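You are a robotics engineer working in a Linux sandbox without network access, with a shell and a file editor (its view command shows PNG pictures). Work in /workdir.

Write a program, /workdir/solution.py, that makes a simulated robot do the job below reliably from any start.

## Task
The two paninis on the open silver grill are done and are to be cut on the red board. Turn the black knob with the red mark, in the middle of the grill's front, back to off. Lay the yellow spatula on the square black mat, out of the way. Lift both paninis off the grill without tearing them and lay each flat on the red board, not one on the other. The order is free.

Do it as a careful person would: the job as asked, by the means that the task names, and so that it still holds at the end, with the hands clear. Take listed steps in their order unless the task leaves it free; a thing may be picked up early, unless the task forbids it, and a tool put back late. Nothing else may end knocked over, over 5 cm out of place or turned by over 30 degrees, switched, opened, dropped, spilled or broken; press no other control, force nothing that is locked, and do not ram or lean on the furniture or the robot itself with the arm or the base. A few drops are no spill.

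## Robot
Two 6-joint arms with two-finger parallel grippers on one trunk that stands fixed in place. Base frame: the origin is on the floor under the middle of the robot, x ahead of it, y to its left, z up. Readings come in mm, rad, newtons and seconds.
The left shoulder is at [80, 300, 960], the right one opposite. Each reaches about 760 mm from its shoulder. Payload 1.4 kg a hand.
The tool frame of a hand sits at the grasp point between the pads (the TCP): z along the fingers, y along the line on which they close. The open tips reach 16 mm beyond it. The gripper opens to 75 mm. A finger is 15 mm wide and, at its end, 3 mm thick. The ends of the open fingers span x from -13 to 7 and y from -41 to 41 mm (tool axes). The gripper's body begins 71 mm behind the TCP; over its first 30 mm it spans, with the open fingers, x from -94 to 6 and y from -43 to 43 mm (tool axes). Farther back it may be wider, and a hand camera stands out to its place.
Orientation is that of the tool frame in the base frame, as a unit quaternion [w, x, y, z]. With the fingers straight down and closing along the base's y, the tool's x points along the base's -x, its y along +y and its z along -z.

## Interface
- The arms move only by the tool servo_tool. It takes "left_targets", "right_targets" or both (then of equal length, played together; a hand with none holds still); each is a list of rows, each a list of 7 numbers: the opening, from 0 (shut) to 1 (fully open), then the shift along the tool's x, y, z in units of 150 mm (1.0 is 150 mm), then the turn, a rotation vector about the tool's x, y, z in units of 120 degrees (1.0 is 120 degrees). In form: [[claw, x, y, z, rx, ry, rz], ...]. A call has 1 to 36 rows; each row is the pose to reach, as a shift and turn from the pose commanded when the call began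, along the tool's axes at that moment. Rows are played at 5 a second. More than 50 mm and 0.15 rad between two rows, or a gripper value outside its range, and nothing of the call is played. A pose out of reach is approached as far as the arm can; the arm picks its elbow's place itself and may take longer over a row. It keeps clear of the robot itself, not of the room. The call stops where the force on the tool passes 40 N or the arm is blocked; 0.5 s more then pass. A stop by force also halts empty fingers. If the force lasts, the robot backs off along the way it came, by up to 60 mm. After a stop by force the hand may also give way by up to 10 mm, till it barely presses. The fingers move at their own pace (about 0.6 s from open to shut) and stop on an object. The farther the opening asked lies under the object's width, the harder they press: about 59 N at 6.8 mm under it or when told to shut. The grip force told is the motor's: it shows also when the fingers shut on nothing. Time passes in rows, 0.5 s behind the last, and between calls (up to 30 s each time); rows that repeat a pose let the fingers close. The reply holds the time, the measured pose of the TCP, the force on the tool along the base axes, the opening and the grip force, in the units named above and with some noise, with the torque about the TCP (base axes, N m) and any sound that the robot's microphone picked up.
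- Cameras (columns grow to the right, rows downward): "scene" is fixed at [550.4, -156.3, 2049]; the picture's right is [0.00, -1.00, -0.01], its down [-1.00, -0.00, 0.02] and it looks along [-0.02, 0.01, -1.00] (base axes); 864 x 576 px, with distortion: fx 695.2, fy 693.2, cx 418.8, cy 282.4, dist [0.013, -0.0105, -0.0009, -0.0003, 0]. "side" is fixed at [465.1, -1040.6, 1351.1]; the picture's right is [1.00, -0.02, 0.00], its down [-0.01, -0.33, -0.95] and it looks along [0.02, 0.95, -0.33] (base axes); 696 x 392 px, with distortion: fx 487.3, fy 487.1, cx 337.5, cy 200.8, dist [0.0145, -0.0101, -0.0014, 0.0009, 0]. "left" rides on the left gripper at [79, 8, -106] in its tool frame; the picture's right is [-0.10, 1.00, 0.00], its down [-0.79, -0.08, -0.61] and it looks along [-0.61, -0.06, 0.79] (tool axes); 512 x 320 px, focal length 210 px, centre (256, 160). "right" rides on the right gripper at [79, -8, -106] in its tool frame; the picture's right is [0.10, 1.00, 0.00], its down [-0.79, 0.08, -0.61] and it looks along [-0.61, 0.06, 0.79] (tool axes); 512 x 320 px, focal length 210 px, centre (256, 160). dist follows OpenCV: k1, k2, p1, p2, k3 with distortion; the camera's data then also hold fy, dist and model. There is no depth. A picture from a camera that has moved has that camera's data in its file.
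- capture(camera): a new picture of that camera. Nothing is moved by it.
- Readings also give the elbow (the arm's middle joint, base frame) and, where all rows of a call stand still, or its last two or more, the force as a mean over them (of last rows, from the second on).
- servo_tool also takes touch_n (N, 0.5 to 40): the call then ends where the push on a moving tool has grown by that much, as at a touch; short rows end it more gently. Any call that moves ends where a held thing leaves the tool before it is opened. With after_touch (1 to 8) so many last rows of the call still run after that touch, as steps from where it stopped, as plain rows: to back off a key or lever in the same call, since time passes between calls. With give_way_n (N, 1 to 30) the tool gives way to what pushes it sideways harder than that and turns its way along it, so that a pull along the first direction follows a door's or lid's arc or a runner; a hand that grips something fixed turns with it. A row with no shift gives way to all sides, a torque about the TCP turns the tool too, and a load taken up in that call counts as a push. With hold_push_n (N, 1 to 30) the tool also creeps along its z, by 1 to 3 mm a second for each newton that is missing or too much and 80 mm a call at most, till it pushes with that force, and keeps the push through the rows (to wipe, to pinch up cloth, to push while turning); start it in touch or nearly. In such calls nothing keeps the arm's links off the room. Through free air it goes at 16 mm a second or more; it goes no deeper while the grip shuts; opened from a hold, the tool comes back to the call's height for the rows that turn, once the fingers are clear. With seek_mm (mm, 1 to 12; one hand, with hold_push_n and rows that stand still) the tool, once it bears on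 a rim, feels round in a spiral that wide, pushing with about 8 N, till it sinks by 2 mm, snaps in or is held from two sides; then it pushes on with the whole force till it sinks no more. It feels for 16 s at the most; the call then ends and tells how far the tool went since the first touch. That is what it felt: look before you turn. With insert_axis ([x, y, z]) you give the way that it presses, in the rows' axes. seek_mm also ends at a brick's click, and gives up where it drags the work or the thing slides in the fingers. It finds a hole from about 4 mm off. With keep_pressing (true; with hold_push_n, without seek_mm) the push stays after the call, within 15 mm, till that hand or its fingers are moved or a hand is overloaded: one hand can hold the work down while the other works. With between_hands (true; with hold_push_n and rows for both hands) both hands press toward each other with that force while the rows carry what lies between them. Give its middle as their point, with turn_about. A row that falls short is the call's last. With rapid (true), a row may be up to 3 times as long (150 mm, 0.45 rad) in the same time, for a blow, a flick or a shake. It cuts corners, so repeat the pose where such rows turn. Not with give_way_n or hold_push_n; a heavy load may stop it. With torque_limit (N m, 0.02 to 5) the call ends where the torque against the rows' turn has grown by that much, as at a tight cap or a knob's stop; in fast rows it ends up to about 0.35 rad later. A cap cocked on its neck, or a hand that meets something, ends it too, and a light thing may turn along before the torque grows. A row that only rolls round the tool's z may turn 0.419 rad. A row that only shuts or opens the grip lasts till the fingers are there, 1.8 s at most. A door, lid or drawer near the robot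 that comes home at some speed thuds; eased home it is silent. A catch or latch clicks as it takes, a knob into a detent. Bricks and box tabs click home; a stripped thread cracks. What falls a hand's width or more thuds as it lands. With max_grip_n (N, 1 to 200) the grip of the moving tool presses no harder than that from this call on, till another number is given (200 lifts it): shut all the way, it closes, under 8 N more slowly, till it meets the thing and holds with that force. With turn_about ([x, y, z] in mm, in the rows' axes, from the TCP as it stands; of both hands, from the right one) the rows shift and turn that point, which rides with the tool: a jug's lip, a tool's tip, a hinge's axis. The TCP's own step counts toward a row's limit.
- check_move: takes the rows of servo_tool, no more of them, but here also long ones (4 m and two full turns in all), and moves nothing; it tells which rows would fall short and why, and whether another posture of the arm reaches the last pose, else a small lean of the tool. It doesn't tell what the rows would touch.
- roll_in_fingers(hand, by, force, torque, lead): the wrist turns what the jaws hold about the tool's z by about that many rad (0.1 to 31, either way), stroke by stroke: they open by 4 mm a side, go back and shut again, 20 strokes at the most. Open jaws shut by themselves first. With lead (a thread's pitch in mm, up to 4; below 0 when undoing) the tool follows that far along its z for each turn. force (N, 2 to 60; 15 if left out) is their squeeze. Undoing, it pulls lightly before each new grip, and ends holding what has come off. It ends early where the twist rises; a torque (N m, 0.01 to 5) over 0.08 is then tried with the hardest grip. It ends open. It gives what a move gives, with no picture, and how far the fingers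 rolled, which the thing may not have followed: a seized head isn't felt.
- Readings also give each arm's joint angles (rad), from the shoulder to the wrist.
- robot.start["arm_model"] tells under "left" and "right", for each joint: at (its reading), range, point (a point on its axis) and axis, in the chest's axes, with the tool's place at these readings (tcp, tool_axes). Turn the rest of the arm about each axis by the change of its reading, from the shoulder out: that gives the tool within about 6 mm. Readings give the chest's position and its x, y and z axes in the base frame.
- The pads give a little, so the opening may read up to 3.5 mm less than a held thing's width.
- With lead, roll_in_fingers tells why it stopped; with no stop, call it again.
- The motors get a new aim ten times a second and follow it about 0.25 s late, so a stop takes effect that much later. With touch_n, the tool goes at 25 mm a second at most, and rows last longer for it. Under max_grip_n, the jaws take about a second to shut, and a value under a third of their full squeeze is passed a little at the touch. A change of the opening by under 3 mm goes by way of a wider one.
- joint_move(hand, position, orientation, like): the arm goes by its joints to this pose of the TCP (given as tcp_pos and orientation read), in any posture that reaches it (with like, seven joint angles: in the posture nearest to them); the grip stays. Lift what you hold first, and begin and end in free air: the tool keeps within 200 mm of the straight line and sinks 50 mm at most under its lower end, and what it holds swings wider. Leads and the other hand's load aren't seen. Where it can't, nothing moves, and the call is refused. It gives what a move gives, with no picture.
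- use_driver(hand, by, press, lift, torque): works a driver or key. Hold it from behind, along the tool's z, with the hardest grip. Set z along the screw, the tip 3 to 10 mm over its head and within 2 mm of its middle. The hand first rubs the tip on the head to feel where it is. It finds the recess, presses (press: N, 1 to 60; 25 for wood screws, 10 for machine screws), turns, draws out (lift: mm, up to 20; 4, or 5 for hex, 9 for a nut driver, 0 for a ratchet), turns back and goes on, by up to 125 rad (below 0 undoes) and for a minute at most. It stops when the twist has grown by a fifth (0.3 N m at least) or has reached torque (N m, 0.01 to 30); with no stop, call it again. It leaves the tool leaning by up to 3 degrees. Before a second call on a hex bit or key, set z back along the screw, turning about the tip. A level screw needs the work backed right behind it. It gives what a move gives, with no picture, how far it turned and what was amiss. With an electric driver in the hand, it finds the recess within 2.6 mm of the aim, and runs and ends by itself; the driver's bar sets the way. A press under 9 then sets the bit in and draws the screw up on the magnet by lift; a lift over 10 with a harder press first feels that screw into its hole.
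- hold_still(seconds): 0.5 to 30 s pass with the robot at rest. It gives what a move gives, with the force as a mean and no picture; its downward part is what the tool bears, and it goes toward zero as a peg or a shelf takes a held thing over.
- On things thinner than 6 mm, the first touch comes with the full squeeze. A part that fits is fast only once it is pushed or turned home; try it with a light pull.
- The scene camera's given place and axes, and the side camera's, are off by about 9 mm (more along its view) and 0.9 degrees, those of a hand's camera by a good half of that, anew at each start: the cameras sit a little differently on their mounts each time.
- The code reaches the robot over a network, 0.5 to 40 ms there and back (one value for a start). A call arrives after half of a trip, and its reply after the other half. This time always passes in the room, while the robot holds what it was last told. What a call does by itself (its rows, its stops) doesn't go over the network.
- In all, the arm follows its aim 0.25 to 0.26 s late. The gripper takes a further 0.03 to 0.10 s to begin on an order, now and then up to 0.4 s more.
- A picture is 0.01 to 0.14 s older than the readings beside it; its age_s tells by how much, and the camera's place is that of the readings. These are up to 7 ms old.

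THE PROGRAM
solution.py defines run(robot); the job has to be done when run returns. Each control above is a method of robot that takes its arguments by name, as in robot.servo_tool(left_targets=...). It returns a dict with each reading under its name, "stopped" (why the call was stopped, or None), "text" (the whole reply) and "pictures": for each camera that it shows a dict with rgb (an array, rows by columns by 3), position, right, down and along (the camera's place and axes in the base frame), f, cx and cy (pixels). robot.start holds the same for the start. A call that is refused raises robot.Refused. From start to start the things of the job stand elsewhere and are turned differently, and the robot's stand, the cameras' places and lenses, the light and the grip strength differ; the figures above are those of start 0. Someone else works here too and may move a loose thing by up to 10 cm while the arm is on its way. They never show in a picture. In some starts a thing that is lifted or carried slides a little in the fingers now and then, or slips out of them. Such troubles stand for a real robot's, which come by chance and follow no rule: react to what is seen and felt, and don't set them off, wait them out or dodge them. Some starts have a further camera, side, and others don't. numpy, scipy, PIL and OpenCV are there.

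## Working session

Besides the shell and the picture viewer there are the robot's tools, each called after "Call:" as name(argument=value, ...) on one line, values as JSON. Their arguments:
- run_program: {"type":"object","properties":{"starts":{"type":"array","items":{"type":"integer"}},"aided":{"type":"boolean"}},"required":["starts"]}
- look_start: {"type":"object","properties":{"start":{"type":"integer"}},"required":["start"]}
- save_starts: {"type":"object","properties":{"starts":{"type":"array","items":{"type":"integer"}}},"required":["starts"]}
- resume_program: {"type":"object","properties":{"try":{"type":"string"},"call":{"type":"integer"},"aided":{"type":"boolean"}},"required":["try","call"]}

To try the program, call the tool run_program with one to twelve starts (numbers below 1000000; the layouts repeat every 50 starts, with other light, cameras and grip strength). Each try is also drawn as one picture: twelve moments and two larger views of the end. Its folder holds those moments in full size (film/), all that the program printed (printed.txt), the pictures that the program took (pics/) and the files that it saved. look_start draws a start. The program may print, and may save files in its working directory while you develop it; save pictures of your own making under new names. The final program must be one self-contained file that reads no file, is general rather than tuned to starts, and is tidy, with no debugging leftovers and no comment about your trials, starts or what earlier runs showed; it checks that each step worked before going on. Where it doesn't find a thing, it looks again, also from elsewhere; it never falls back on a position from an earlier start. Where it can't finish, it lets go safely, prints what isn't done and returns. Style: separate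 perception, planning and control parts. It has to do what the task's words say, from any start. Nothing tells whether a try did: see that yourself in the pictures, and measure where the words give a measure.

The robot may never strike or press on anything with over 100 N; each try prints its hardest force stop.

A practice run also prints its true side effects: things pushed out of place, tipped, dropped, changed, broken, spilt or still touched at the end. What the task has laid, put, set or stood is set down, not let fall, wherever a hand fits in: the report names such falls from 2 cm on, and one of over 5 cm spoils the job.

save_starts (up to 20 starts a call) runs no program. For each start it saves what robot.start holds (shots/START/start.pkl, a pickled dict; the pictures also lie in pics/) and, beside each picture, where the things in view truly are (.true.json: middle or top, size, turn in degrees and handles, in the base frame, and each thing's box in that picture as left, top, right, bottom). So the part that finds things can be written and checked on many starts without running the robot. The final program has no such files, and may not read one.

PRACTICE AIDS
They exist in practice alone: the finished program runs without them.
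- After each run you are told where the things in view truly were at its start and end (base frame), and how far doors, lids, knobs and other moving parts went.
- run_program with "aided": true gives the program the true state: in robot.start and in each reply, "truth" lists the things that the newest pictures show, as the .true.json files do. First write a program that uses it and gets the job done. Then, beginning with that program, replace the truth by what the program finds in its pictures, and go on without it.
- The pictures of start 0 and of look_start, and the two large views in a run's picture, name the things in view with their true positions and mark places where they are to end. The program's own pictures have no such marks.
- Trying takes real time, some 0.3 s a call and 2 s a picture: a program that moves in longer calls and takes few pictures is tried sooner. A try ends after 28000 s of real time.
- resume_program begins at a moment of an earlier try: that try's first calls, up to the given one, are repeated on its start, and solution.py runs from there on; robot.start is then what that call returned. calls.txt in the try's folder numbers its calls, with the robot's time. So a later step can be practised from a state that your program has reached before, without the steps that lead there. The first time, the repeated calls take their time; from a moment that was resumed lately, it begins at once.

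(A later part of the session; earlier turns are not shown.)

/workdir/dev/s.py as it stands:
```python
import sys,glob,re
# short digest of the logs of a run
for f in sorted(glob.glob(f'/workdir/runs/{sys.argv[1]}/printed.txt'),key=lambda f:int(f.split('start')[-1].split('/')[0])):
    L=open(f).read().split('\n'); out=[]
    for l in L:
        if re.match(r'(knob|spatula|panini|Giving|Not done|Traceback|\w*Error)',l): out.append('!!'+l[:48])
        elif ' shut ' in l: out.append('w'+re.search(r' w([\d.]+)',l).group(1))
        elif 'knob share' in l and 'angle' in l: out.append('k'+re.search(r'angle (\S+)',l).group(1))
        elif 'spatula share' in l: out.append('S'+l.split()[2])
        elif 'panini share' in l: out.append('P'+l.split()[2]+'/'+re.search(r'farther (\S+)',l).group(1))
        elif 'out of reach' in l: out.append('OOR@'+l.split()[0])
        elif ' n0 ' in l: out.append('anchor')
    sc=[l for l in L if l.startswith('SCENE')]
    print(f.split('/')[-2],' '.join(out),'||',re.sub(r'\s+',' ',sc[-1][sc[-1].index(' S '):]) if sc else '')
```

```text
                                                                                                                                                                                                                                                                                                                                                                                                                                                                                                                                                                                                                                                                                                                                                                                                                                                                                                                                                                                                                                                                                                                                                                                                                                                                                                                                                                      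                                                                                                                                                                                                                                                                                                                                                                                                                                                                                                                                                                                                                                                                                                                                                                                                                                                                                                                                                                                                                                                                                                                                                                                                                           END

start 106: the program ran to its end; ended at 144 s after 100 calls; force stops 0; side effects: none; picture: runs/033_start106/film.png
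truly, at the start (base frame, mm): function dial middle [512.0, -518.0, 957.0], turned to 80.5 degrees (shut 0.0, open 80.0); high heat spatula middle [550.0, -181.0, 936.0], turned -90.0 degrees; table mat top [531.0, 213.0, 916.0], turned 135.0 degrees; panini middle [620.0, -457.0, 1024.0]; board top [550.0, -180.0, 921.0], turned 0.0 degrees; panini middle [616.0, -590.0, 1024.0]; table mat middle [531.0, 213.0, 913.0], turned 135.0 degrees; heat dial middle [512.0, -590.0, 956.0], turned to 216.0 degrees (shut 0.0, open 216.0); dinner plate middle [550.0, 600.0, 922.0], turned -90.0 degrees; top right drawer unit drawer middle [542.0, -590.0, 778.0], slid to 0.0 (shut 0.0, open 475.0); panini grill middle [650.0, -520.0, 974.0], turned -90.0 degrees; left cabinet drawer middle [542.0, 555.0, 778.0], slid to 0.0 (shut 0.0, open 475.0); plastic board middle [550.0, -180.0, 915.0], turned 0.0 degrees
truly, at the end (base frame, mm): function dial middle [512.0, -518.0, 957.0], turned to -0.4 degrees (shut 0.0, open 80.0); high heat spatula middle [526.0, 200.0, 932.0], turned -91.0 degrees; table mat top [531.0, 213.0, 916.0], turned 135.0 degrees; panini middle [605.0, -167.0, 941.0]; board top [550.0, -180.0, 921.0], turned 0.0 degrees; panini middle [466.0, -215.0, 941.0]; heat dial middle [512.0, -590.0, 956.0], turned to 216.0 degrees (shut 0.0, open 216.0); dinner plate middle [550.0, 600.0, 922.0], turned -90.0 degrees; panini grill middle [650.0, -520.0, 974.0], turned -90.0 degrees; top right drawer unit drawer middle [542.0, -590.0, 778.0], slid to 0.0 (shut 0.0, open 475.0); table mat middle [531.0, 213.0, 913.0], turned 135.0 degrees; plastic board middle [550.0, -180.0, 915.0], turned 0.0 degrees
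truly, parts that move: function dial turns from 0 (shut) to 80 (open) degrees: 80.5 at the start, -0.5 to 80.5 on the way, -0.4 at the end; heat dial turns from 0 (shut) to 216 (open) degrees: 216 at the start, 216 to 216 on the way, 216 at the end; top right drawer unit drawer slides from 0 (shut) to 475 (open) mm: 0 at the start, 0 to 0 on the way, 0 at the end; left cabinet drawer slides from 0 (shut) to 475 (open) mm: 0 at the start, 0 to 0 on the way, 0 at the end; second right drawer unit drawer slides from 0 (shut) to 475 (open) mm: 0 at the start, 0 to 0 on the way, 0 at the end; upper grill plate turns from 0 (shut) to 21 (open) degrees: 2.6 at the start, 2.1 to 2.6 on the way, 2.1 at the end; grill lid turns from 0 (shut) to 90 (open) degrees: 90 at the start, 90 to 90 on the way, 90 at the end; middle cabinet drawer slides from 0 (shut) to 475 (open) mm: 0 at the start, 0 to 0 on the way, 0 at the end
                                                                                                                                                                                                                                                                                                                                                                                                                                                                                                                                                                                                                                                                                                                                                                                                                                                                                                                                                                                                                                                                                                                                                                                                                                                                                                                                                                                                                                                                                                                                 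                                                                                                                                                                                                                                                                                                                                                                                                                                                                                                                                                                                                                                                                                                                                                                                                                                                                                                                                                                                                                                                                END
```

```bash
cd /workdir; python3 dev/s.py '033_*'; ls; ls dev; cat dev/build.sh
```

```text
033_start106 k83.0 k80.0 w7.4 k-3.0 S97/67/86/16 w18.6 S100/92/65/54 w19.5 P0.82/3.2 w58.2 w51.2 P0.84/-8.5 w56.6 w51.5 ||  S [517 197 916]89 18 [('[ 602 -169 921]-34', 34), ('[ 464 -218 921]-31', 32)]
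033_start163 k83.0 k83.0 w8.1 k-2.0 S100/54/68/39 w18.0 S99/89/56/30 w18.3 P0.80/-8.0 w56.8 w50.2 P0.86/-11.1 w55.7 w58.3 w51.9 ||  S [457 171 916]153 10 [('[ 594 -174 921]-35', 34), ('[ 454 -219 921]-29', 32)]
033_start169 k84.0 k82.0 w8.6 k-3.0 S94/47/76/28 w17.3 S85/68/62/25 w19.2 P0.82/0.6 w58.1 w47.9 P0.79/-1.5 w57.0 w50.0 ||  S [515 161 916]139 13 [('[ 596 -181 921]-29', 34), ('[ 456 -231 921]-26', 33)]
033_start187 k83.0 k82.0 w7.6 k-3.0 S94/58/60/32 w18.2 S85/68/48/59 w19.8 P0.88/-12.1 w54.3 w60.3 w53.8 P0.85/-8.6 w51.3 w57.5 w51.1 ||  S [560 180 916]127 23 [('[ 609 -172 921]-34', 26), ('[ 471 -197 921]-44', 26)]
033_start188 k84.0 k82.0 w8.2 k-2.0 S100/72/82/33 w18.7 S97/81/37/61 w19.9 P0.88/4.2 w54.2 w60.5 w51.9 P0.84/-2.4 w54.2 w56.9 w52.3 ||  S [539 148 916]125 15 [('[ 619 -164 921]-23', 29), ('[ 481 -203 921]-44', 29)]
033_start213 k84.0 k82.0 w8.1 k-3.0 S99/73/88/27 w18.5 S97/74/47/35 w18.9 P0.90/18.4 w50.7 w54.8 w48.5 P0.93/6.5 w55.9 w60.3 w54.0 ||  S [488 190 916]153 22 [('[ 623 -155 921]-24', 12), ('[ 496 -189 921]-36', 10)]
033_start238 k84.0 k73.0 w8.0 k-2.0 S99/70/83/23 w17.9 S100/71/52/57 w19.0 P0.82/-7.1 w54.0 w54.3 w47.9 P0.86/-6.2 w57.4 w48.6 ||  S [536 131 916]128 6 [('[ 609 -174 921]-32', 34), ('[ 475 -214 921]-46', 32)]
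033_start257 k83.0 k82.0 w8.1 k-2.0 S89/30/80/13 w9.0 P0.80/5.1 w55.8 w60.1 w53.9 P0.93/-6.3 w53.3 w57.4 w50.8 ||  S [475 124 916]130 -2 [('[ 592 -180 921]-32', 31), ('[ 457 -228 921]-31', 29)]
__pycache__
dev
pics
runs
shots
solution.py
src
start0
view
arm0.py
build.sh
debug.py
e1.py
e10.py
e11.py
e12.py
e13.py
e14.py
e2.py
e3.py
e4.py
e5.py
e6.py
e7.py
e8.py
e9.py
ed.py
ends.py
f.sh
geo.py
kin.py
lib.py
mk.sh
mont.py
p.py
r.py
s.py
t1.py
t10.py
t11.py
t12.py
t13.py
t14.py
t15.py
t16.py
t17.py
t18.py
t19.py
t2.py
t20.py
t21.py
t22.py
t23.py
t24.py
t25.py
t26.py
t27.py
t28.py
t29.py
t3.py
t30.py
t31.py
t32.py
t33.py
t34.py
t35.py
t36.py
t37.py
t38.py
t39.py
t4.py
t5.py
t6.py
t7.py
t8.py
t9.py
tab.py
v.py
w.py
x_drop.py
x_grip.py
x_hold.py
x_look.py
x_probe.py
z.py
#!/bin/bash
# build.sh dev [extra.py] | final
cd /workdir
if [ "$1" = dev ]; then cat src/[a-z]_*.py $2 dev/debug.py > solution.py
else cat src/[a-z]_*.py | python3 -c "
import sys
out=[];skip=None
for l in sys.stdin:
    ind=len(l)-len(l.lstrip())
    if skip is not None and l.strip() and ind>skip: continue
    skip=None
    if l.lstrip().startswith('if DEBUG'): skip=ind; continue
    out.append(l)
sys.stdout.write(''.join(out))" > solution.py; fi
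python3 -m py_compile solution.py && wc -l solution.py
```

```bash
cd /workdir; cat src/f_job.py
```

```text
# ======================================================================================
# Control: the job
# ======================================================================================

def need(found, complaint):
    if found is None:
        raise Trouble(complaint)
    return found


class Job:
    """Looks at the counter, does the next step that is still open, and looks again."""

    ATTEMPTS = {"knob": 4, "spatula": 10, "panini": 9}

    def __init__(self, robot):
        self.robot = robot
        self.arms = {hand: Arm(robot, hand) for hand in ("right", "left")}
        self.reach = {hand: arm.kinematics for hand, arm in self.arms.items()}
        self.advance = overhead_advance(overhead_view(robot.start["pictures"]["scene"]))
        self.drift = np.zeros(3)        # the overhead camera's error, as measured at the knob
        self.scene = read_scene(Scene(), self.overhead(robot.start))
        self.knob = None
        self.face_up = True             # the spatula, as a hand last saw it

    def work(self):
        steps = {"knob": self.switch_off, "spatula": self.move_spatula, "panini": self.serve_panini}
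        attempts = Counter()
        if not self.scene.complete:
            self.survey()
        while todo := [name for name in self.left_to_do() if attempts[name] < self.ATTEMPTS[name]]:
            attempts[todo[0]] += 1
            try:
                steps[todo[0]]()
            except Trouble as trouble:
                print(f"{todo[0]}: {trouble}")
                self.let_go()
            self.survey()

    def left_to_do(self):
        scene, todo = self.scene, {}
        if not (self.knob and self.knob.off):
            todo["knob"] = "the knob is not at off"
        if not (scene.spatula and scene.mat and spatula_margin(scene.spatula, scene.mat) > -12):
            todo["spatula"] = "the spatula is not on the mat"
        if not scene.board or len(scene.paninis) < 2 or unserved(scene):
            todo["panini"] = "the paninis are not both on the board"
        return todo

    # Looking and keeping safe ----------------------------------------------------------

    def overhead(self, reply=None):
        reply = reply or self.robot.capture(camera="scene")
        view = overhead_view(reply["pictures"]["scene"], self.advance)
        view.pose = view.pose.shifted(self.drift)
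        return view

    def second_looks(self):
        """The counter from overhead once more, then from each raised hand."""
        yield self.overhead()
        for hand, lookout in LOOKOUTS:
            with suppress(Trouble):
                self.arms[hand].travel(lookout, self.scene.obstacles)
                yield self.arms[hand].look()
            self.park()

    def survey(self):
        """Map the counter anew, with the hands out of the way."""
        self.park()
        scene = read_scene(Scene(), self.overhead())
        scene = replace(scene, plate=scene.plate or self.scene.plate)
        looks = self.second_looks()
        while not scene.complete and (view := next(looks, None)):
            scene = read_scene(scene, view)
        self.scene = scene
        self.park()
        if DEBUG: self.tell()

    def park(self):
        for arm in self.arms.values():
            for _ in range(3):
                if arm.parked:
                    arm.anchor()
                    break
                try:
                    arm.travel(arm.home, self.scene.obstacles)
                except Trouble:
                    arm.withdraw()

    def let_go(self):
        """After a failed step: put back what is still held, open the hands and draw them away."""
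        for arm in self.arms.values():
            if arm.holding:
                with suppress(Trouble):
                    if arm.target.gap(arm.taken_at)[0] > 60:
                        z = max(arm.taken_at.p[2] + PANINI_LIFT, arm.target.p[2])
                        arm.move(arm.target.at_height(z), arm.taken_at.at_height(z))
                    arm.move(arm.taken_at, speed=SLOW)
            if not arm.parked:
                with suppress(Trouble):
                    arm.open(KNOB_OPENING if arm.width < 13 else MAX_OPENING)
                arm.withdraw()
            arm.opening = MAX_OPENING

    def carry(self, arm, load, choose_place, hover):
        """Bring the load over its place; choose anew if the board or the mat has been moved."""
        for _ in range(3):
            if not arm.holding:
                raise Trouble("it has slipped out of the fingers")
            place = need(choose_place(self.scene), "there is no place to lay it")
            arm.travel(place.shifted(hover * UP), self.scene.obstacles, load)
            before = self.scene
            self.scene = follow_surfaces(before, self.overhead())
            if self.scene is before and arm.holding:
                arm.settle(4)
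                return place
        raise Trouble("its place keeps moving")

    # The knob --------------------------------------------------------------------------

    def switch_off(self):
        plate = need(self.scene.plate, "the grill is not in sight")
        arm = min(self.arms.values(), key=lambda arm: arm.home.gap(plate)[0])
        knob = self.find_knob(arm)
        if knob.off:
            return
        arm.opening = 50.0
        arm.travel(knob_grasp(knob.pose, knob.angle, 25), [COUNTER])
        arm.settle(2.5, rounds=3)
        knob = need(measure_knob(arm.look(), knob.pose), "the knob is not between the fingers")
        standoff = self.grip_bar(arm, knob)
        angles = np.linspace(knob.angle, -2.0, 20)
        arm.follow([knob_grasp(knob.pose, angle, standoff) for angle in angles])
        arm.relax()
        arm.target = arm.target.shifted(-5 * knob.pose.R[:, 0])
        arm.open(KNOB_OPENING)
        arm.move(arm.target.shifted(-25 * knob.pose.R[:, 0]))
        arm.opening = MAX_OPENING
        if not self.find_knob(arm).off:
            raise Trouble(f"the knob stands at {self.knob.angle:.0f} degrees")

    def find_knob(self, arm):
        """Look at the grill's front, from other places too if need be."""
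        guess = self.knob.pose if self.knob else knob_pose(self.scene.plate)
        for shift in ([0, 0, 0], [-40, 20, 10], [-40, -20, 10]):
            arm.travel(knob_view(guess).shifted(shift), self.scene.obstacles)
            knob = measure_knob(arm.look(), guess, (0,) if self.knob else (-30, -15, 0, 15, 30))
            if knob and (knob.lit or self.knob):
                if not self.knob:
                    self.drift = (knob.pose.p - guess.p) * [1, 1, 0]
                self.knob = knob
                return knob
        raise Trouble("the knob with the red mark is not in sight")

    @staticmethod
    def grip_bar(arm, knob):
        """The fingers' gap tells whether they hold the bar, its broad foot or nothing."""
        arm.opening, standoff = KNOB_OPENING, 0.0
        arm.move(knob_grasp(knob.pose, knob.angle, 18), speed=SLOW)
        for _ in range(3):
            arm.move(knob_grasp(knob.pose, knob.angle, standoff), speed=SLOW)
            arm.settle(2.5)
            if DEBUG: arm.snap()
            width = arm.shut(KNOB_GRIP)
            if 4 < width < 13:
                return standoff
            arm.open(KNOB_OPENING)
            standoff += 5 if width > 4 else -5
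        raise Trouble("the fingers missed the knob's bar")

    # The spatula -----------------------------------------------------------------------

    def move_spatula(self):
        spatula = need(self.scene.spatula, "the spatula is not in sight")
        need(self.scene.mat, "the mat is not in sight")
        planned_face_up = self.face_up
        transfer = need(plan_spatula(self.scene, self.reach, planned_face_up),
                        "no hand can take it to the mat")
        arm = self.arms[transfer.hand]
        arm.travel(spatula_view(spatula @ transfer.hold), self.scene.obstacles)
        seen, self.face_up = need(measure_spatula(arm.look(), spatula), "it is not where it was")
        if planned_face_up and not self.face_up:
            raise Trouble("it has rolled over and needs another hold")
        self.grip_neck(arm, seen @ transfer.hold)
        transfer = replace(transfer, hold=transfer.hold.at_height(arm.pose.p[2] - spatula.p[2]))
        arm.lift(arm.target.shifted(SPATULA_LIFT * UP))
        self.scene = replace(self.scene, spatula=None)
        choose_place = partial(plan_laying, kinematics=arm.kinematics, transfer=transfer)
        place = self.carry(arm, spatula_load(transfer.hold), choose_place, SPATULA_HOVER)
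        arm.move(place.shifted(-7 * UP), speed=SLOW)
        arm.open(SPATULA_OPENING)
        arm.move(place.shifted(SPATULA_LIFT * UP))
        arm.opening = MAX_OPENING
        self.scene = replace(self.scene, spatula=place @ transfer.hold.inverse())

    @staticmethod
    def grip_neck(arm, grasp):
        """Fingers that get no lower are on the ground; those that meet nothing are too high."""
        arm.opening = SPATULA_OPENING
        arm.move(grasp.advanced(-35))
        arm.settle(3)
        for deeper in (0, 6):
            arm.move(grasp.advanced(deeper), speed=SLOW)
            arm.settle(4, rounds=1)
            if arm.pose.p[2] > arm.target.p[2] + 4:
                arm.relax()
            if DEBUG: arm.snap()
            if 6 < arm.shut(SPATULA_GRIP) < 34:
                return
            arm.open(SPATULA_OPENING)
        raise Trouble("the fingers missed its neck")

    # The paninis -----------------------------------------------------------------------

    def serve_panini(self):
        need(self.scene.board, "the board is not in sight")
        panini, pinch = need(plan_panini(self.scene, self.reach), "none can be taken to the board")
        if DEBUG: print("PINCH", pinch, panini.pose.p, panini.pose.yaw)
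        arm = self.arms[pinch.hand]
        self.pinch_panini(arm, panini, pinch)
        height = arm.pose.p[2] - pinch.tool(panini.pose, 0).p[2]
        arm.lift(lifted(arm.target))
        if DEBUG: arm.snap()
        self.scene = self.scene.without(panini)
        choose_place = partial(plan_serving, kinematics=arm.kinematics, panini=panini, pinch=pinch)
        place = self.carry(arm, pinch.load, choose_place, PANINI_LIFT).shifted(height * UP)
        if DEBUG: arm.snap()
        arm.move(place.shifted(-9 * UP), speed=SLOW)
        if DEBUG: arm.snap()
        arm.open()
        arm.move(*retreat(place))

    def pinch_panini(self, arm, panini, pinch):
        """Slide the open fingers along its sides until it fills them, and squeeze it lightly.

        If they close far, they have only its very end and must go farther on.
        """
        arm.travel(pinch.view(panini.pose), self.scene.obstacles)
        lying = need(measure_panini(arm.look(), panini, pinch.end), "it is not where it was")
        arm.move(pinch.tool(lying, 84))
        arm.settle(2.5)
        if DEBUG: arm.snap()
        arm.move(pinch.tool(lying, 70), speed=SLOW)
        arm.settle(2)
        short = PINCH_PUSH
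        for retry, least_width in enumerate((56, 54, 52, 48)):
            grasp = pinch.tool(lying, short).shifted(-1.5 * retry * UP)
            arm.move(arm.kinematics.drawn_in(grasp, 3), speed=SLOW)
            arm.settle(3, rounds=1)
            if DEBUG: arm.snap()
            width = arm.shut(PANINI_TOUCH)
            if least_width < width < 72 and arm.shut(PANINI_GRIP) > 38:
                return
            arm.open()
            short -= np.clip(0.8 * (63 - width), 6, 22)
        raise Trouble("the fingers found no good hold on it")


def run(robot):
    job = Job(robot)
    try:
        job.work()
    except Exception as error:      # whatever it is, the hands must end empty and clear
        print(f"Giving up: {error!r}")
        if DEBUG: print(traceback.format_exc())
        job.let_go()
        job.park()
    for complaint in job.left_to_do().values():
        print(f"Not done: {complaint}.")
```

```bash
cd /workdir; cat src/a_head.py src/e_arm.py
```

```text
"""Turn the grill off, lay the spatula on the mat and both paninis on the board.

The overhead camera gives a rough map of the counter.  Before each grasp the hand's
own camera measures the thing against the fingers, and after each step a new picture
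tells whether it worked.  Lengths are in mm, in the robot's base frame.
"""
import itertools
from collections import Counter
from contextlib import suppress
from dataclasses import dataclass, replace
from functools import partial

import cv2
import numpy as np
from scipy.ndimage import gaussian_filter1d, minimum_filter1d
from scipy.spatial.transform import Rotation

# ======================================================================================
# Sizes of the room, the things and the hand
# ======================================================================================

COUNTER_FRONT, COUNTER_Z = 315.0, 910.0
BOARD_SIZE, BOARD_Z = (379.0, 259.0), COUNTER_Z + 11
MAT_SIZE, MAT_Z = (301.0, 291.0), COUNTER_Z + 6
PLATE_SIZE, PLATE_Z = (240.0, 314.0), COUNTER_Z + 94       # the grill's black cooking plate
PANINI_THICKNESS = 40.0

# The grill's casing with its knobs, and its open lid: middle of the top, from the plate, and size.
GRILL_PARTS = (((0, 0, -20), (286, 334)), ((210, 0, 330), (170, 390)))

# The middle knob in the frame of the plate: its disc's centre and its axis (inward).
KNOB_OFFSET = np.array([-123.0, 2.0, -48.0])
KNOB_AXIS = np.array([0.985, 0.0, -0.174])
KNOB_RADIUS, KNOB_BAR_HEIGHT = 18.5, 18.0
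PANEL_HEIGHT = 69.3         # of the grill's front, which bears the knobs

# The spatula as it lies: place along it (blade positive), half width, height.
SPATULA_PROFILE = np.array([
    [-155, 3, 4], [-150, 9, 5], [-140, 12, 7], [-110, 13, 13], [-70, 13, 21],
    [-30, 10.5, 28], [0, 9, 31], [20, 9, 29], [36, 10.5, 22], [50, 17, 15],
    [62, 28, 9], [72, 35, 5], [110, 37, 4], [150, 35, 6], [155, 31, 6]], float)
SPATULA_PARTS = (((-45, 0, 35), (220, 28)), ((105, 0, 12), (100, 74)))
SPATULA_FEET = np.array([[85.0, 0, 0], [-135.0, 0, 0]])
SPATULA_MIDDLE = np.array([0, 0, 16.5])
SPATULA_NECK, SPATULA_HANDLE = np.array([-10.0, 0, 27.0]), np.array([-60.0, 0, 17.0])

# In tool axes: a finger's rim, with y counted outward from its pad, and the hand's camera.
FINGER = np.array([[-58, 0, -62], [-9.5, 0, 12], [5.5, 0, 15.6], [5.5, 2.5, 15.6],
                   [6, 7, -12], [6, 23, -49], [6, 24, -62]])
CAMERA = np.array([79.0, 0.0, -106.0])
MAX_OPENING = 75.0

# How the things are held.
KNOB_SLANT = 20.0           # degrees between the fingers and the knob's axis
KNOB_TIP_GAP = 7.0          # from the fingertips to the knob's disc
PINCH_TIP_GAP = 6.0         # from the fingertips to what a panini lies on
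PINCH_SEAT = 48.0           # from the TCP to a panini's middle once it fills the open jaws
PINCH_PUSH = 33.0           # the hand goes on to here, so that it surely does
ELBOW_ROOM = 12.0           # a panini that is nearer to another thing may be leaning on it
SPATULA_LIFT, SPATULA_HOVER, PANINI_LIFT = 45.0, 35.0, 50.0
KNOB_OPENING, SPATULA_OPENING = 26.0, 48.0
KNOB_GRIP, SPATULA_GRIP = 20.0, 30.0        # N
PANINI_TOUCH, PANINI_GRIP = 8.0, 12.0       # N, to feel its width and to carry it


# ======================================================================================
# Geometry
# ======================================================================================

UP = np.array([0.0, 0.0, 1.0])


def rot(vector):
    return Rotation.from_rotvec(vector).as_matrix()


def rotvec(matrix):
    return Rotation.from_matrix(matrix).as_rotvec()


def turn(axis, degrees):
    return rot(np.asarray(axis, float) * np.radians(degrees))


def unit(vector):
    return vector / np.linalg.norm(vector, axis=-1, keepdims=True)


def wrap(degrees, period=360.0):
    return (degrees + period / 2) % period - period / 2


@dataclass(frozen=True)
class Pose:
    p: np.ndarray
    R: np.ndarray

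    @staticmethod
    def flat(x, y, z, yaw):
        return Pose(np.array([x, y, z], float), turn(UP, yaw))

    @property
    def yaw(self):
        return float(np.degrees(np.arctan2(self.R[1, 0], self.R[0, 0])))

    def apply(self, points):
        return np.asarray(points, float) @ self.R.T + self.p

    def local(self, points):
        return (np.asarray(points, float) - self.p) @ self.R

    def __matmul__(self, other):
        return Pose(self.apply(other.p), self.R @ other.R)

    def inverse(self):
        return Pose(-self.R.T @ self.p, self.R.T)

    def shifted(self, shift):
        return Pose(self.p + shift, self.R)

    def advanced(self, distance):
        """Shifted along its own z, which for a hand is along the fingers."""
        return self.shifted(distance * self.R[:, 2])

    def at_height(self, z):
        return self.shifted(UP * (z - self.p[2]))

    def toward(self, other, share):
        return Pose(self.p + share * (other.p - self.p),
                    rot(share * rotvec(other.R @ self.R.T)) @ self.R)

    def gap(self, other):
        """Distance in mm and angle in degrees to another pose."""
        return (float(np.linalg.norm(other.p - self.p)),
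                float(np.degrees(np.linalg.norm(rotvec(other.R @ self.R.T)))))


@dataclass(frozen=True)
class Block:
    """An upright box with rounded corners, given by the middle of its top."""
    top: Pose
    size: tuple
    rounding: float = 0.0

    def distance(self, points):
        """Seen from above; negative inside."""
        beyond = np.abs(self.top.local(points)[:, :2]) - np.array(self.size) / 2 + self.rounding
        return (np.linalg.norm(np.maximum(beyond, 0), axis=1) + np.minimum(beyond.max(axis=1), 0)
                - self.rounding)


def resample(polygon, count):
    """Evenly spaced points on a closed polygon."""
    closed = np.vstack([polygon, polygon[:1]])
    arc = np.r_[0, np.cumsum(np.linalg.norm(np.diff(closed, axis=0), axis=1))]
    at = (np.arange(count) + 0.5) * arc[-1] / count
    return np.column_stack([np.interp(at, arc, column) for column in closed.T])


def rectangle(size):
    corners = np.array([[1, 1, 0], [-1, 1, 0], [-1, -1, 0], [1, -1, 0]]) * np.r_[size, 0] / 2
    return resample(corners, 120)


# ======================================================================================
# The map of the counter
# ======================================================================================

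COUNTER = Block(Pose.flat(COUNTER_FRONT + 350, 0, COUNTER_Z, 0), (700, 3000))

SPATULA_OUTLINE = resample(np.vstack([SPATULA_PROFILE, SPATULA_PROFILE[::-1] * [1, -1, 1]]), 140)

# The spatula can rest face up, on its back or on either edge: its poses in a level frame.
SPATULA_LIES = [Pose(SPATULA_MIDDLE - R @ SPATULA_MIDDLE, R)
                for R in (turn([1, 0, 0], roll) for roll in (0, 180, 127, -127))]


@dataclass(frozen=True)
class Knob:
    pose: Pose              # at the middle of its disc: x inward along its axis, z toward off
    angle: float            # degrees clockwise from off
    lit: bool               # its red mark glows while the grill is on

    @property
    def off(self):
        return abs(self.angle) < 6 and not self.lit


@dataclass(frozen=True)
class Panini:
    pose: Pose              # at the middle of its underside, x along its length
    outline: np.ndarray     # in that frame

    @property
    def footprint(self):
        return self.pose.apply(self.outline)

    @property
    def block(self):
        size = np.ptp(self.outline, axis=0)[:2] + 4
        return Block(self.pose.shifted(UP * PANINI_THICKNESS), tuple(size), size[1] / 2)


@dataclass(frozen=True)
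class Scene:
    """Where the things lie; None for those that have not been found."""
    plate: Pose = None
    board: Pose = None
    mat: Pose = None
    spatula: Pose = None
    paninis: tuple = ()

    @property
    def complete(self):
        return all((self.plate, self.board, self.mat, self.spatula)) and len(self.paninis) == 2

    @property
    def surfaces(self):
        known = ((self.plate, PLATE_SIZE), (self.board, BOARD_SIZE), (self.mat, MAT_SIZE))
        return [COUNTER] + [Block(pose, size) for pose, size in known if pose]

    @property
    def obstacles(self):
        blocks = self.surfaces + [panini.block for panini in self.paninis]
        for pose, parts in ((self.plate, GRILL_PARTS), (self.spatula, SPATULA_PARTS)):
            if pose:
                blocks += [Block(pose @ Pose.flat(*top, 0), size) for top, size in parts]
        return blocks

    def support(self, points):
        """The height of the surface under each point."""
        return np.max([np.where(block.distance(points) < 0, block.top.p[2], COUNTER_Z)
                       for block in self.surfaces], axis=0)

    def rested(self, spatula):
        """A spatula's pose at the height at which its blade and its handle bear it."""
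        soles = [self.support(spatula.apply(SPATULA_FEET + [along, 0, 0])) for along in (-20, 20)]
        return spatula.at_height(np.max(soles, axis=0).mean())

    def without(self, panini):
        return replace(self, paninis=tuple(other for other in self.paninis if other is not panini))


# ======================================================================================
# Control: one arm
# ======================================================================================

FAST, CAREFUL, SLOW = 1.0, 0.55, 0.2        # shares of the longest step that a row may take
ROW_LIMITS = np.array([47.0, 8.0])          # mm and degrees
ROWS_PER_CALL = 36
NO_TRIM = Pose(np.zeros(3), np.eye(3))


class Trouble(Exception):
    """A step did not work; the job lets go, looks again and carries on."""


def paced(way, speed):
    """Rows along a list of poses that start and end gently."""
    gaps = np.array([a.gap(b) for a, b in zip(way, way[1:])])
    effort = np.r_[0, np.cumsum((gaps / ROW_LIMITS).max(axis=1) / speed + 1e-6)]
    t = np.linspace(0, 1, int(1.4 * effort[-1]) + 2)[1:]
    eased = t - 0.4 * np.sin(2 * np.pi * t) / (2 * np.pi)
    marks = np.interp(eased * effort[-1], effort, range(len(way)))
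    legs = np.minimum(marks.astype(int), len(way) - 2)
    return [way[leg].toward(way[leg + 1], mark - leg) for leg, mark in zip(legs, marks)]


class Arm:
    """Moves a hand to poses as they are read, making up for the friction of its soft joints."""

    def __init__(self, robot, hand):
        self.robot, self.hand, self.reply = robot, hand, robot.start
        self.kinematics = Kinematics(robot.start, hand)
        self.camera = HandCamera(robot.start["pictures"][hand], self.pose, self.width)
        self.home = home_pose(hand)
        self.opening = MAX_OPENING      # asked of the fingers from the next move on
        self.taken_at = None            # where the hand took what it holds
        self.target = self.pose         # where the hand should be
        self.command = self.pose        # what the robot was last told
        self.trim = NO_TRIM             # from the one to the other
        self.adrift = False             # whether the command is only known roughly

    @property
    def pose(self):
        w, x, y, z = self.reply[f"{self.hand}_orientation"]
        return Pose(np.array(self.reply[f"{self.hand}_tcp_pos"], float),
                    Rotation.from_quat([x, y, z, w]).as_matrix())

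    @property
    def width(self):
        return self.reply[f"{self.hand}_gripper_width"]

    @property
    def holding(self):
        return self.taken_at is not None and self.width > 6

    @property
    def parked(self):
        return self.target.gap(self.home)[0] < 30

    def _row(self, command):
        step = self.command.inverse() @ command
        return [self.opening / MAX_OPENING, *step.p / 150, *rotvec(step.R) / np.radians(120)]

    def _play(self, poses, **options):
        commands = [Pose(pose.p + self.trim.p, self.trim.R @ pose.R) for pose in poses]
        lead_in = int(np.max(self.command.gap(commands[0]) / ROW_LIMITS))
        shares = np.arange(1, lead_in + 1) / (lead_in + 1)
        commands[:0] = [self.command.toward(commands[0], share) for share in shares]
        self.target = poses[-1]
        for first in range(0, len(commands), ROWS_PER_CALL):
            part = commands[first:first + ROWS_PER_CALL]
            rows = np.array([self._row(command) for command in part]).tolist()
            try:
                self.reply = self.robot.servo_tool(**{f"{self.hand}_targets": rows}, **options)
            except self.robot.Refused as refusal:
                self._give_up(f"a move was refused: {refusal}")
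            self.command = part[-1]
            if DEBUG: self.report(len(rows))
            self._check_arrival()

    def _check_arrival(self):
        stopped = self.reply["stopped"] or ""
        aim = Pose(self.command.p - self.trim.p, self.trim.R.T @ self.command.R)
        distance, angle = self.pose.gap(aim)
        if "left the tool" in stopped:
            self.taken_at = None
        if stopped or "out of reach" in self.reply["text"]:
            self.command, self.trim, self.adrift = self.pose, NO_TRIM, True
        if stopped or distance > 35 or angle > 12:
            self._give_up(stopped or f"the {self.hand} hand fell short of its aim")

    def _give_up(self, reason):
        self.target, self.trim = self.pose, NO_TRIM
        raise Trouble(reason)

    def anchor(self):
        """After a move that was cut short, tell the robot anew where the hand belongs."""
        if self.adrift:
            x, y, z, w = Rotation.from_matrix(self.target.R).as_quat().tolist()
            with suppress(self.robot.Refused):
                self.reply = self.robot.joint_move(
                    hand=self.hand, position=self.target.p.tolist(), orientation=[w, x, y, z],
                    like=list(self.reply[f"{self.hand}_joint angles"]))
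                self.command, self.trim, self.adrift = self.target, NO_TRIM, False
                if DEBUG: self.report(0)

    def follow(self, *legs, speed=CAREFUL):
        """Each leg is a list of poses; the hand slows down between legs."""
        rows, start = [], self.target
        for leg in legs:
            rows += paced([start] + leg, speed)
            start = leg[-1]
        self._play(rows)

    def move(self, *goals, speed=CAREFUL):
        self.follow(*[[goal] for goal in goals], speed=speed)

    def travel(self, goal, obstacles, load=None):
        """Go to a pose over the obstacles; load is the shape of what is held."""
        shape = np.vstack([hand_body(self.hand), finger_tips(MAX_OPENING)])
        margins, speed = ((25, 25), (12, 12)), FAST
        if load is not None:
            shape, margins, speed = np.vstack([shape, load]), ((25, 5), (15, 5), (5, 5)), CAREFUL
        for pair in margins:
            if route := plan_route(self.kinematics, self.target, goal, shape, obstacles, *pair):
                self.trim = NO_TRIM
                self.follow(route, speed=speed)
                return
        raise Trouble(f"the {self.hand} arm finds no free way")

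    def lift(self, goal):
        """Friction works the other way now, so the trim of the way down is dropped."""
        self.trim = NO_TRIM
        self.move(self.kinematics.drawn_in(goal, 16), speed=SLOW)

    def withdraw(self):
        """Draw the fingers back and up, which also bends a stretched arm."""
        with suppress(Trouble):
            self.move(self.kinematics.drawn_in(self.target.advanced(-35).shifted(20 * UP), 25))

    def settle(self, tolerance, rounds=2):
        """Shift the command until the reading matches the target, in mm and in degrees."""
        for _ in range(rounds):
            if max(self.pose.gap(self.target)) < tolerance:
                return
            shift = np.clip(self.target.p - self.pose.p, -12, 12)
            spin = np.clip(rotvec(self.target.R @ self.pose.R.T), -0.05, 0.05)
            self.trim = Pose(np.clip(self.trim.p + shift, -22, 22), rot(spin) @ self.trim.R)
            self._play([self.target])

    def relax(self):
        """Aim at where the hand is, so that it no longer leans on what it touches."""
        self.target, self.trim = self.pose, NO_TRIM
        self._play([self.target])

    def shut(self, force):
        """Close the fingers with that force; returns how wide the held thing is."""
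        self.opening = 0.0
        for _ in range(3):
            with suppress(Trouble):
                self._play([self.target] * 2, max_grip_n=force)
                if self.reply[f"{self.hand}_grasp_force"] > 0.5 * force:
                    break
        self.taken_at = self.pose
        return self.width

    def open(self, opening=MAX_OPENING):
        self.opening, self.taken_at = opening, None
        self._play([self.target])

    def look(self):
        picture = self.robot.capture(camera=self.hand)["pictures"][self.hand]
        return self.camera.view(picture, self.pose, self.width)
```

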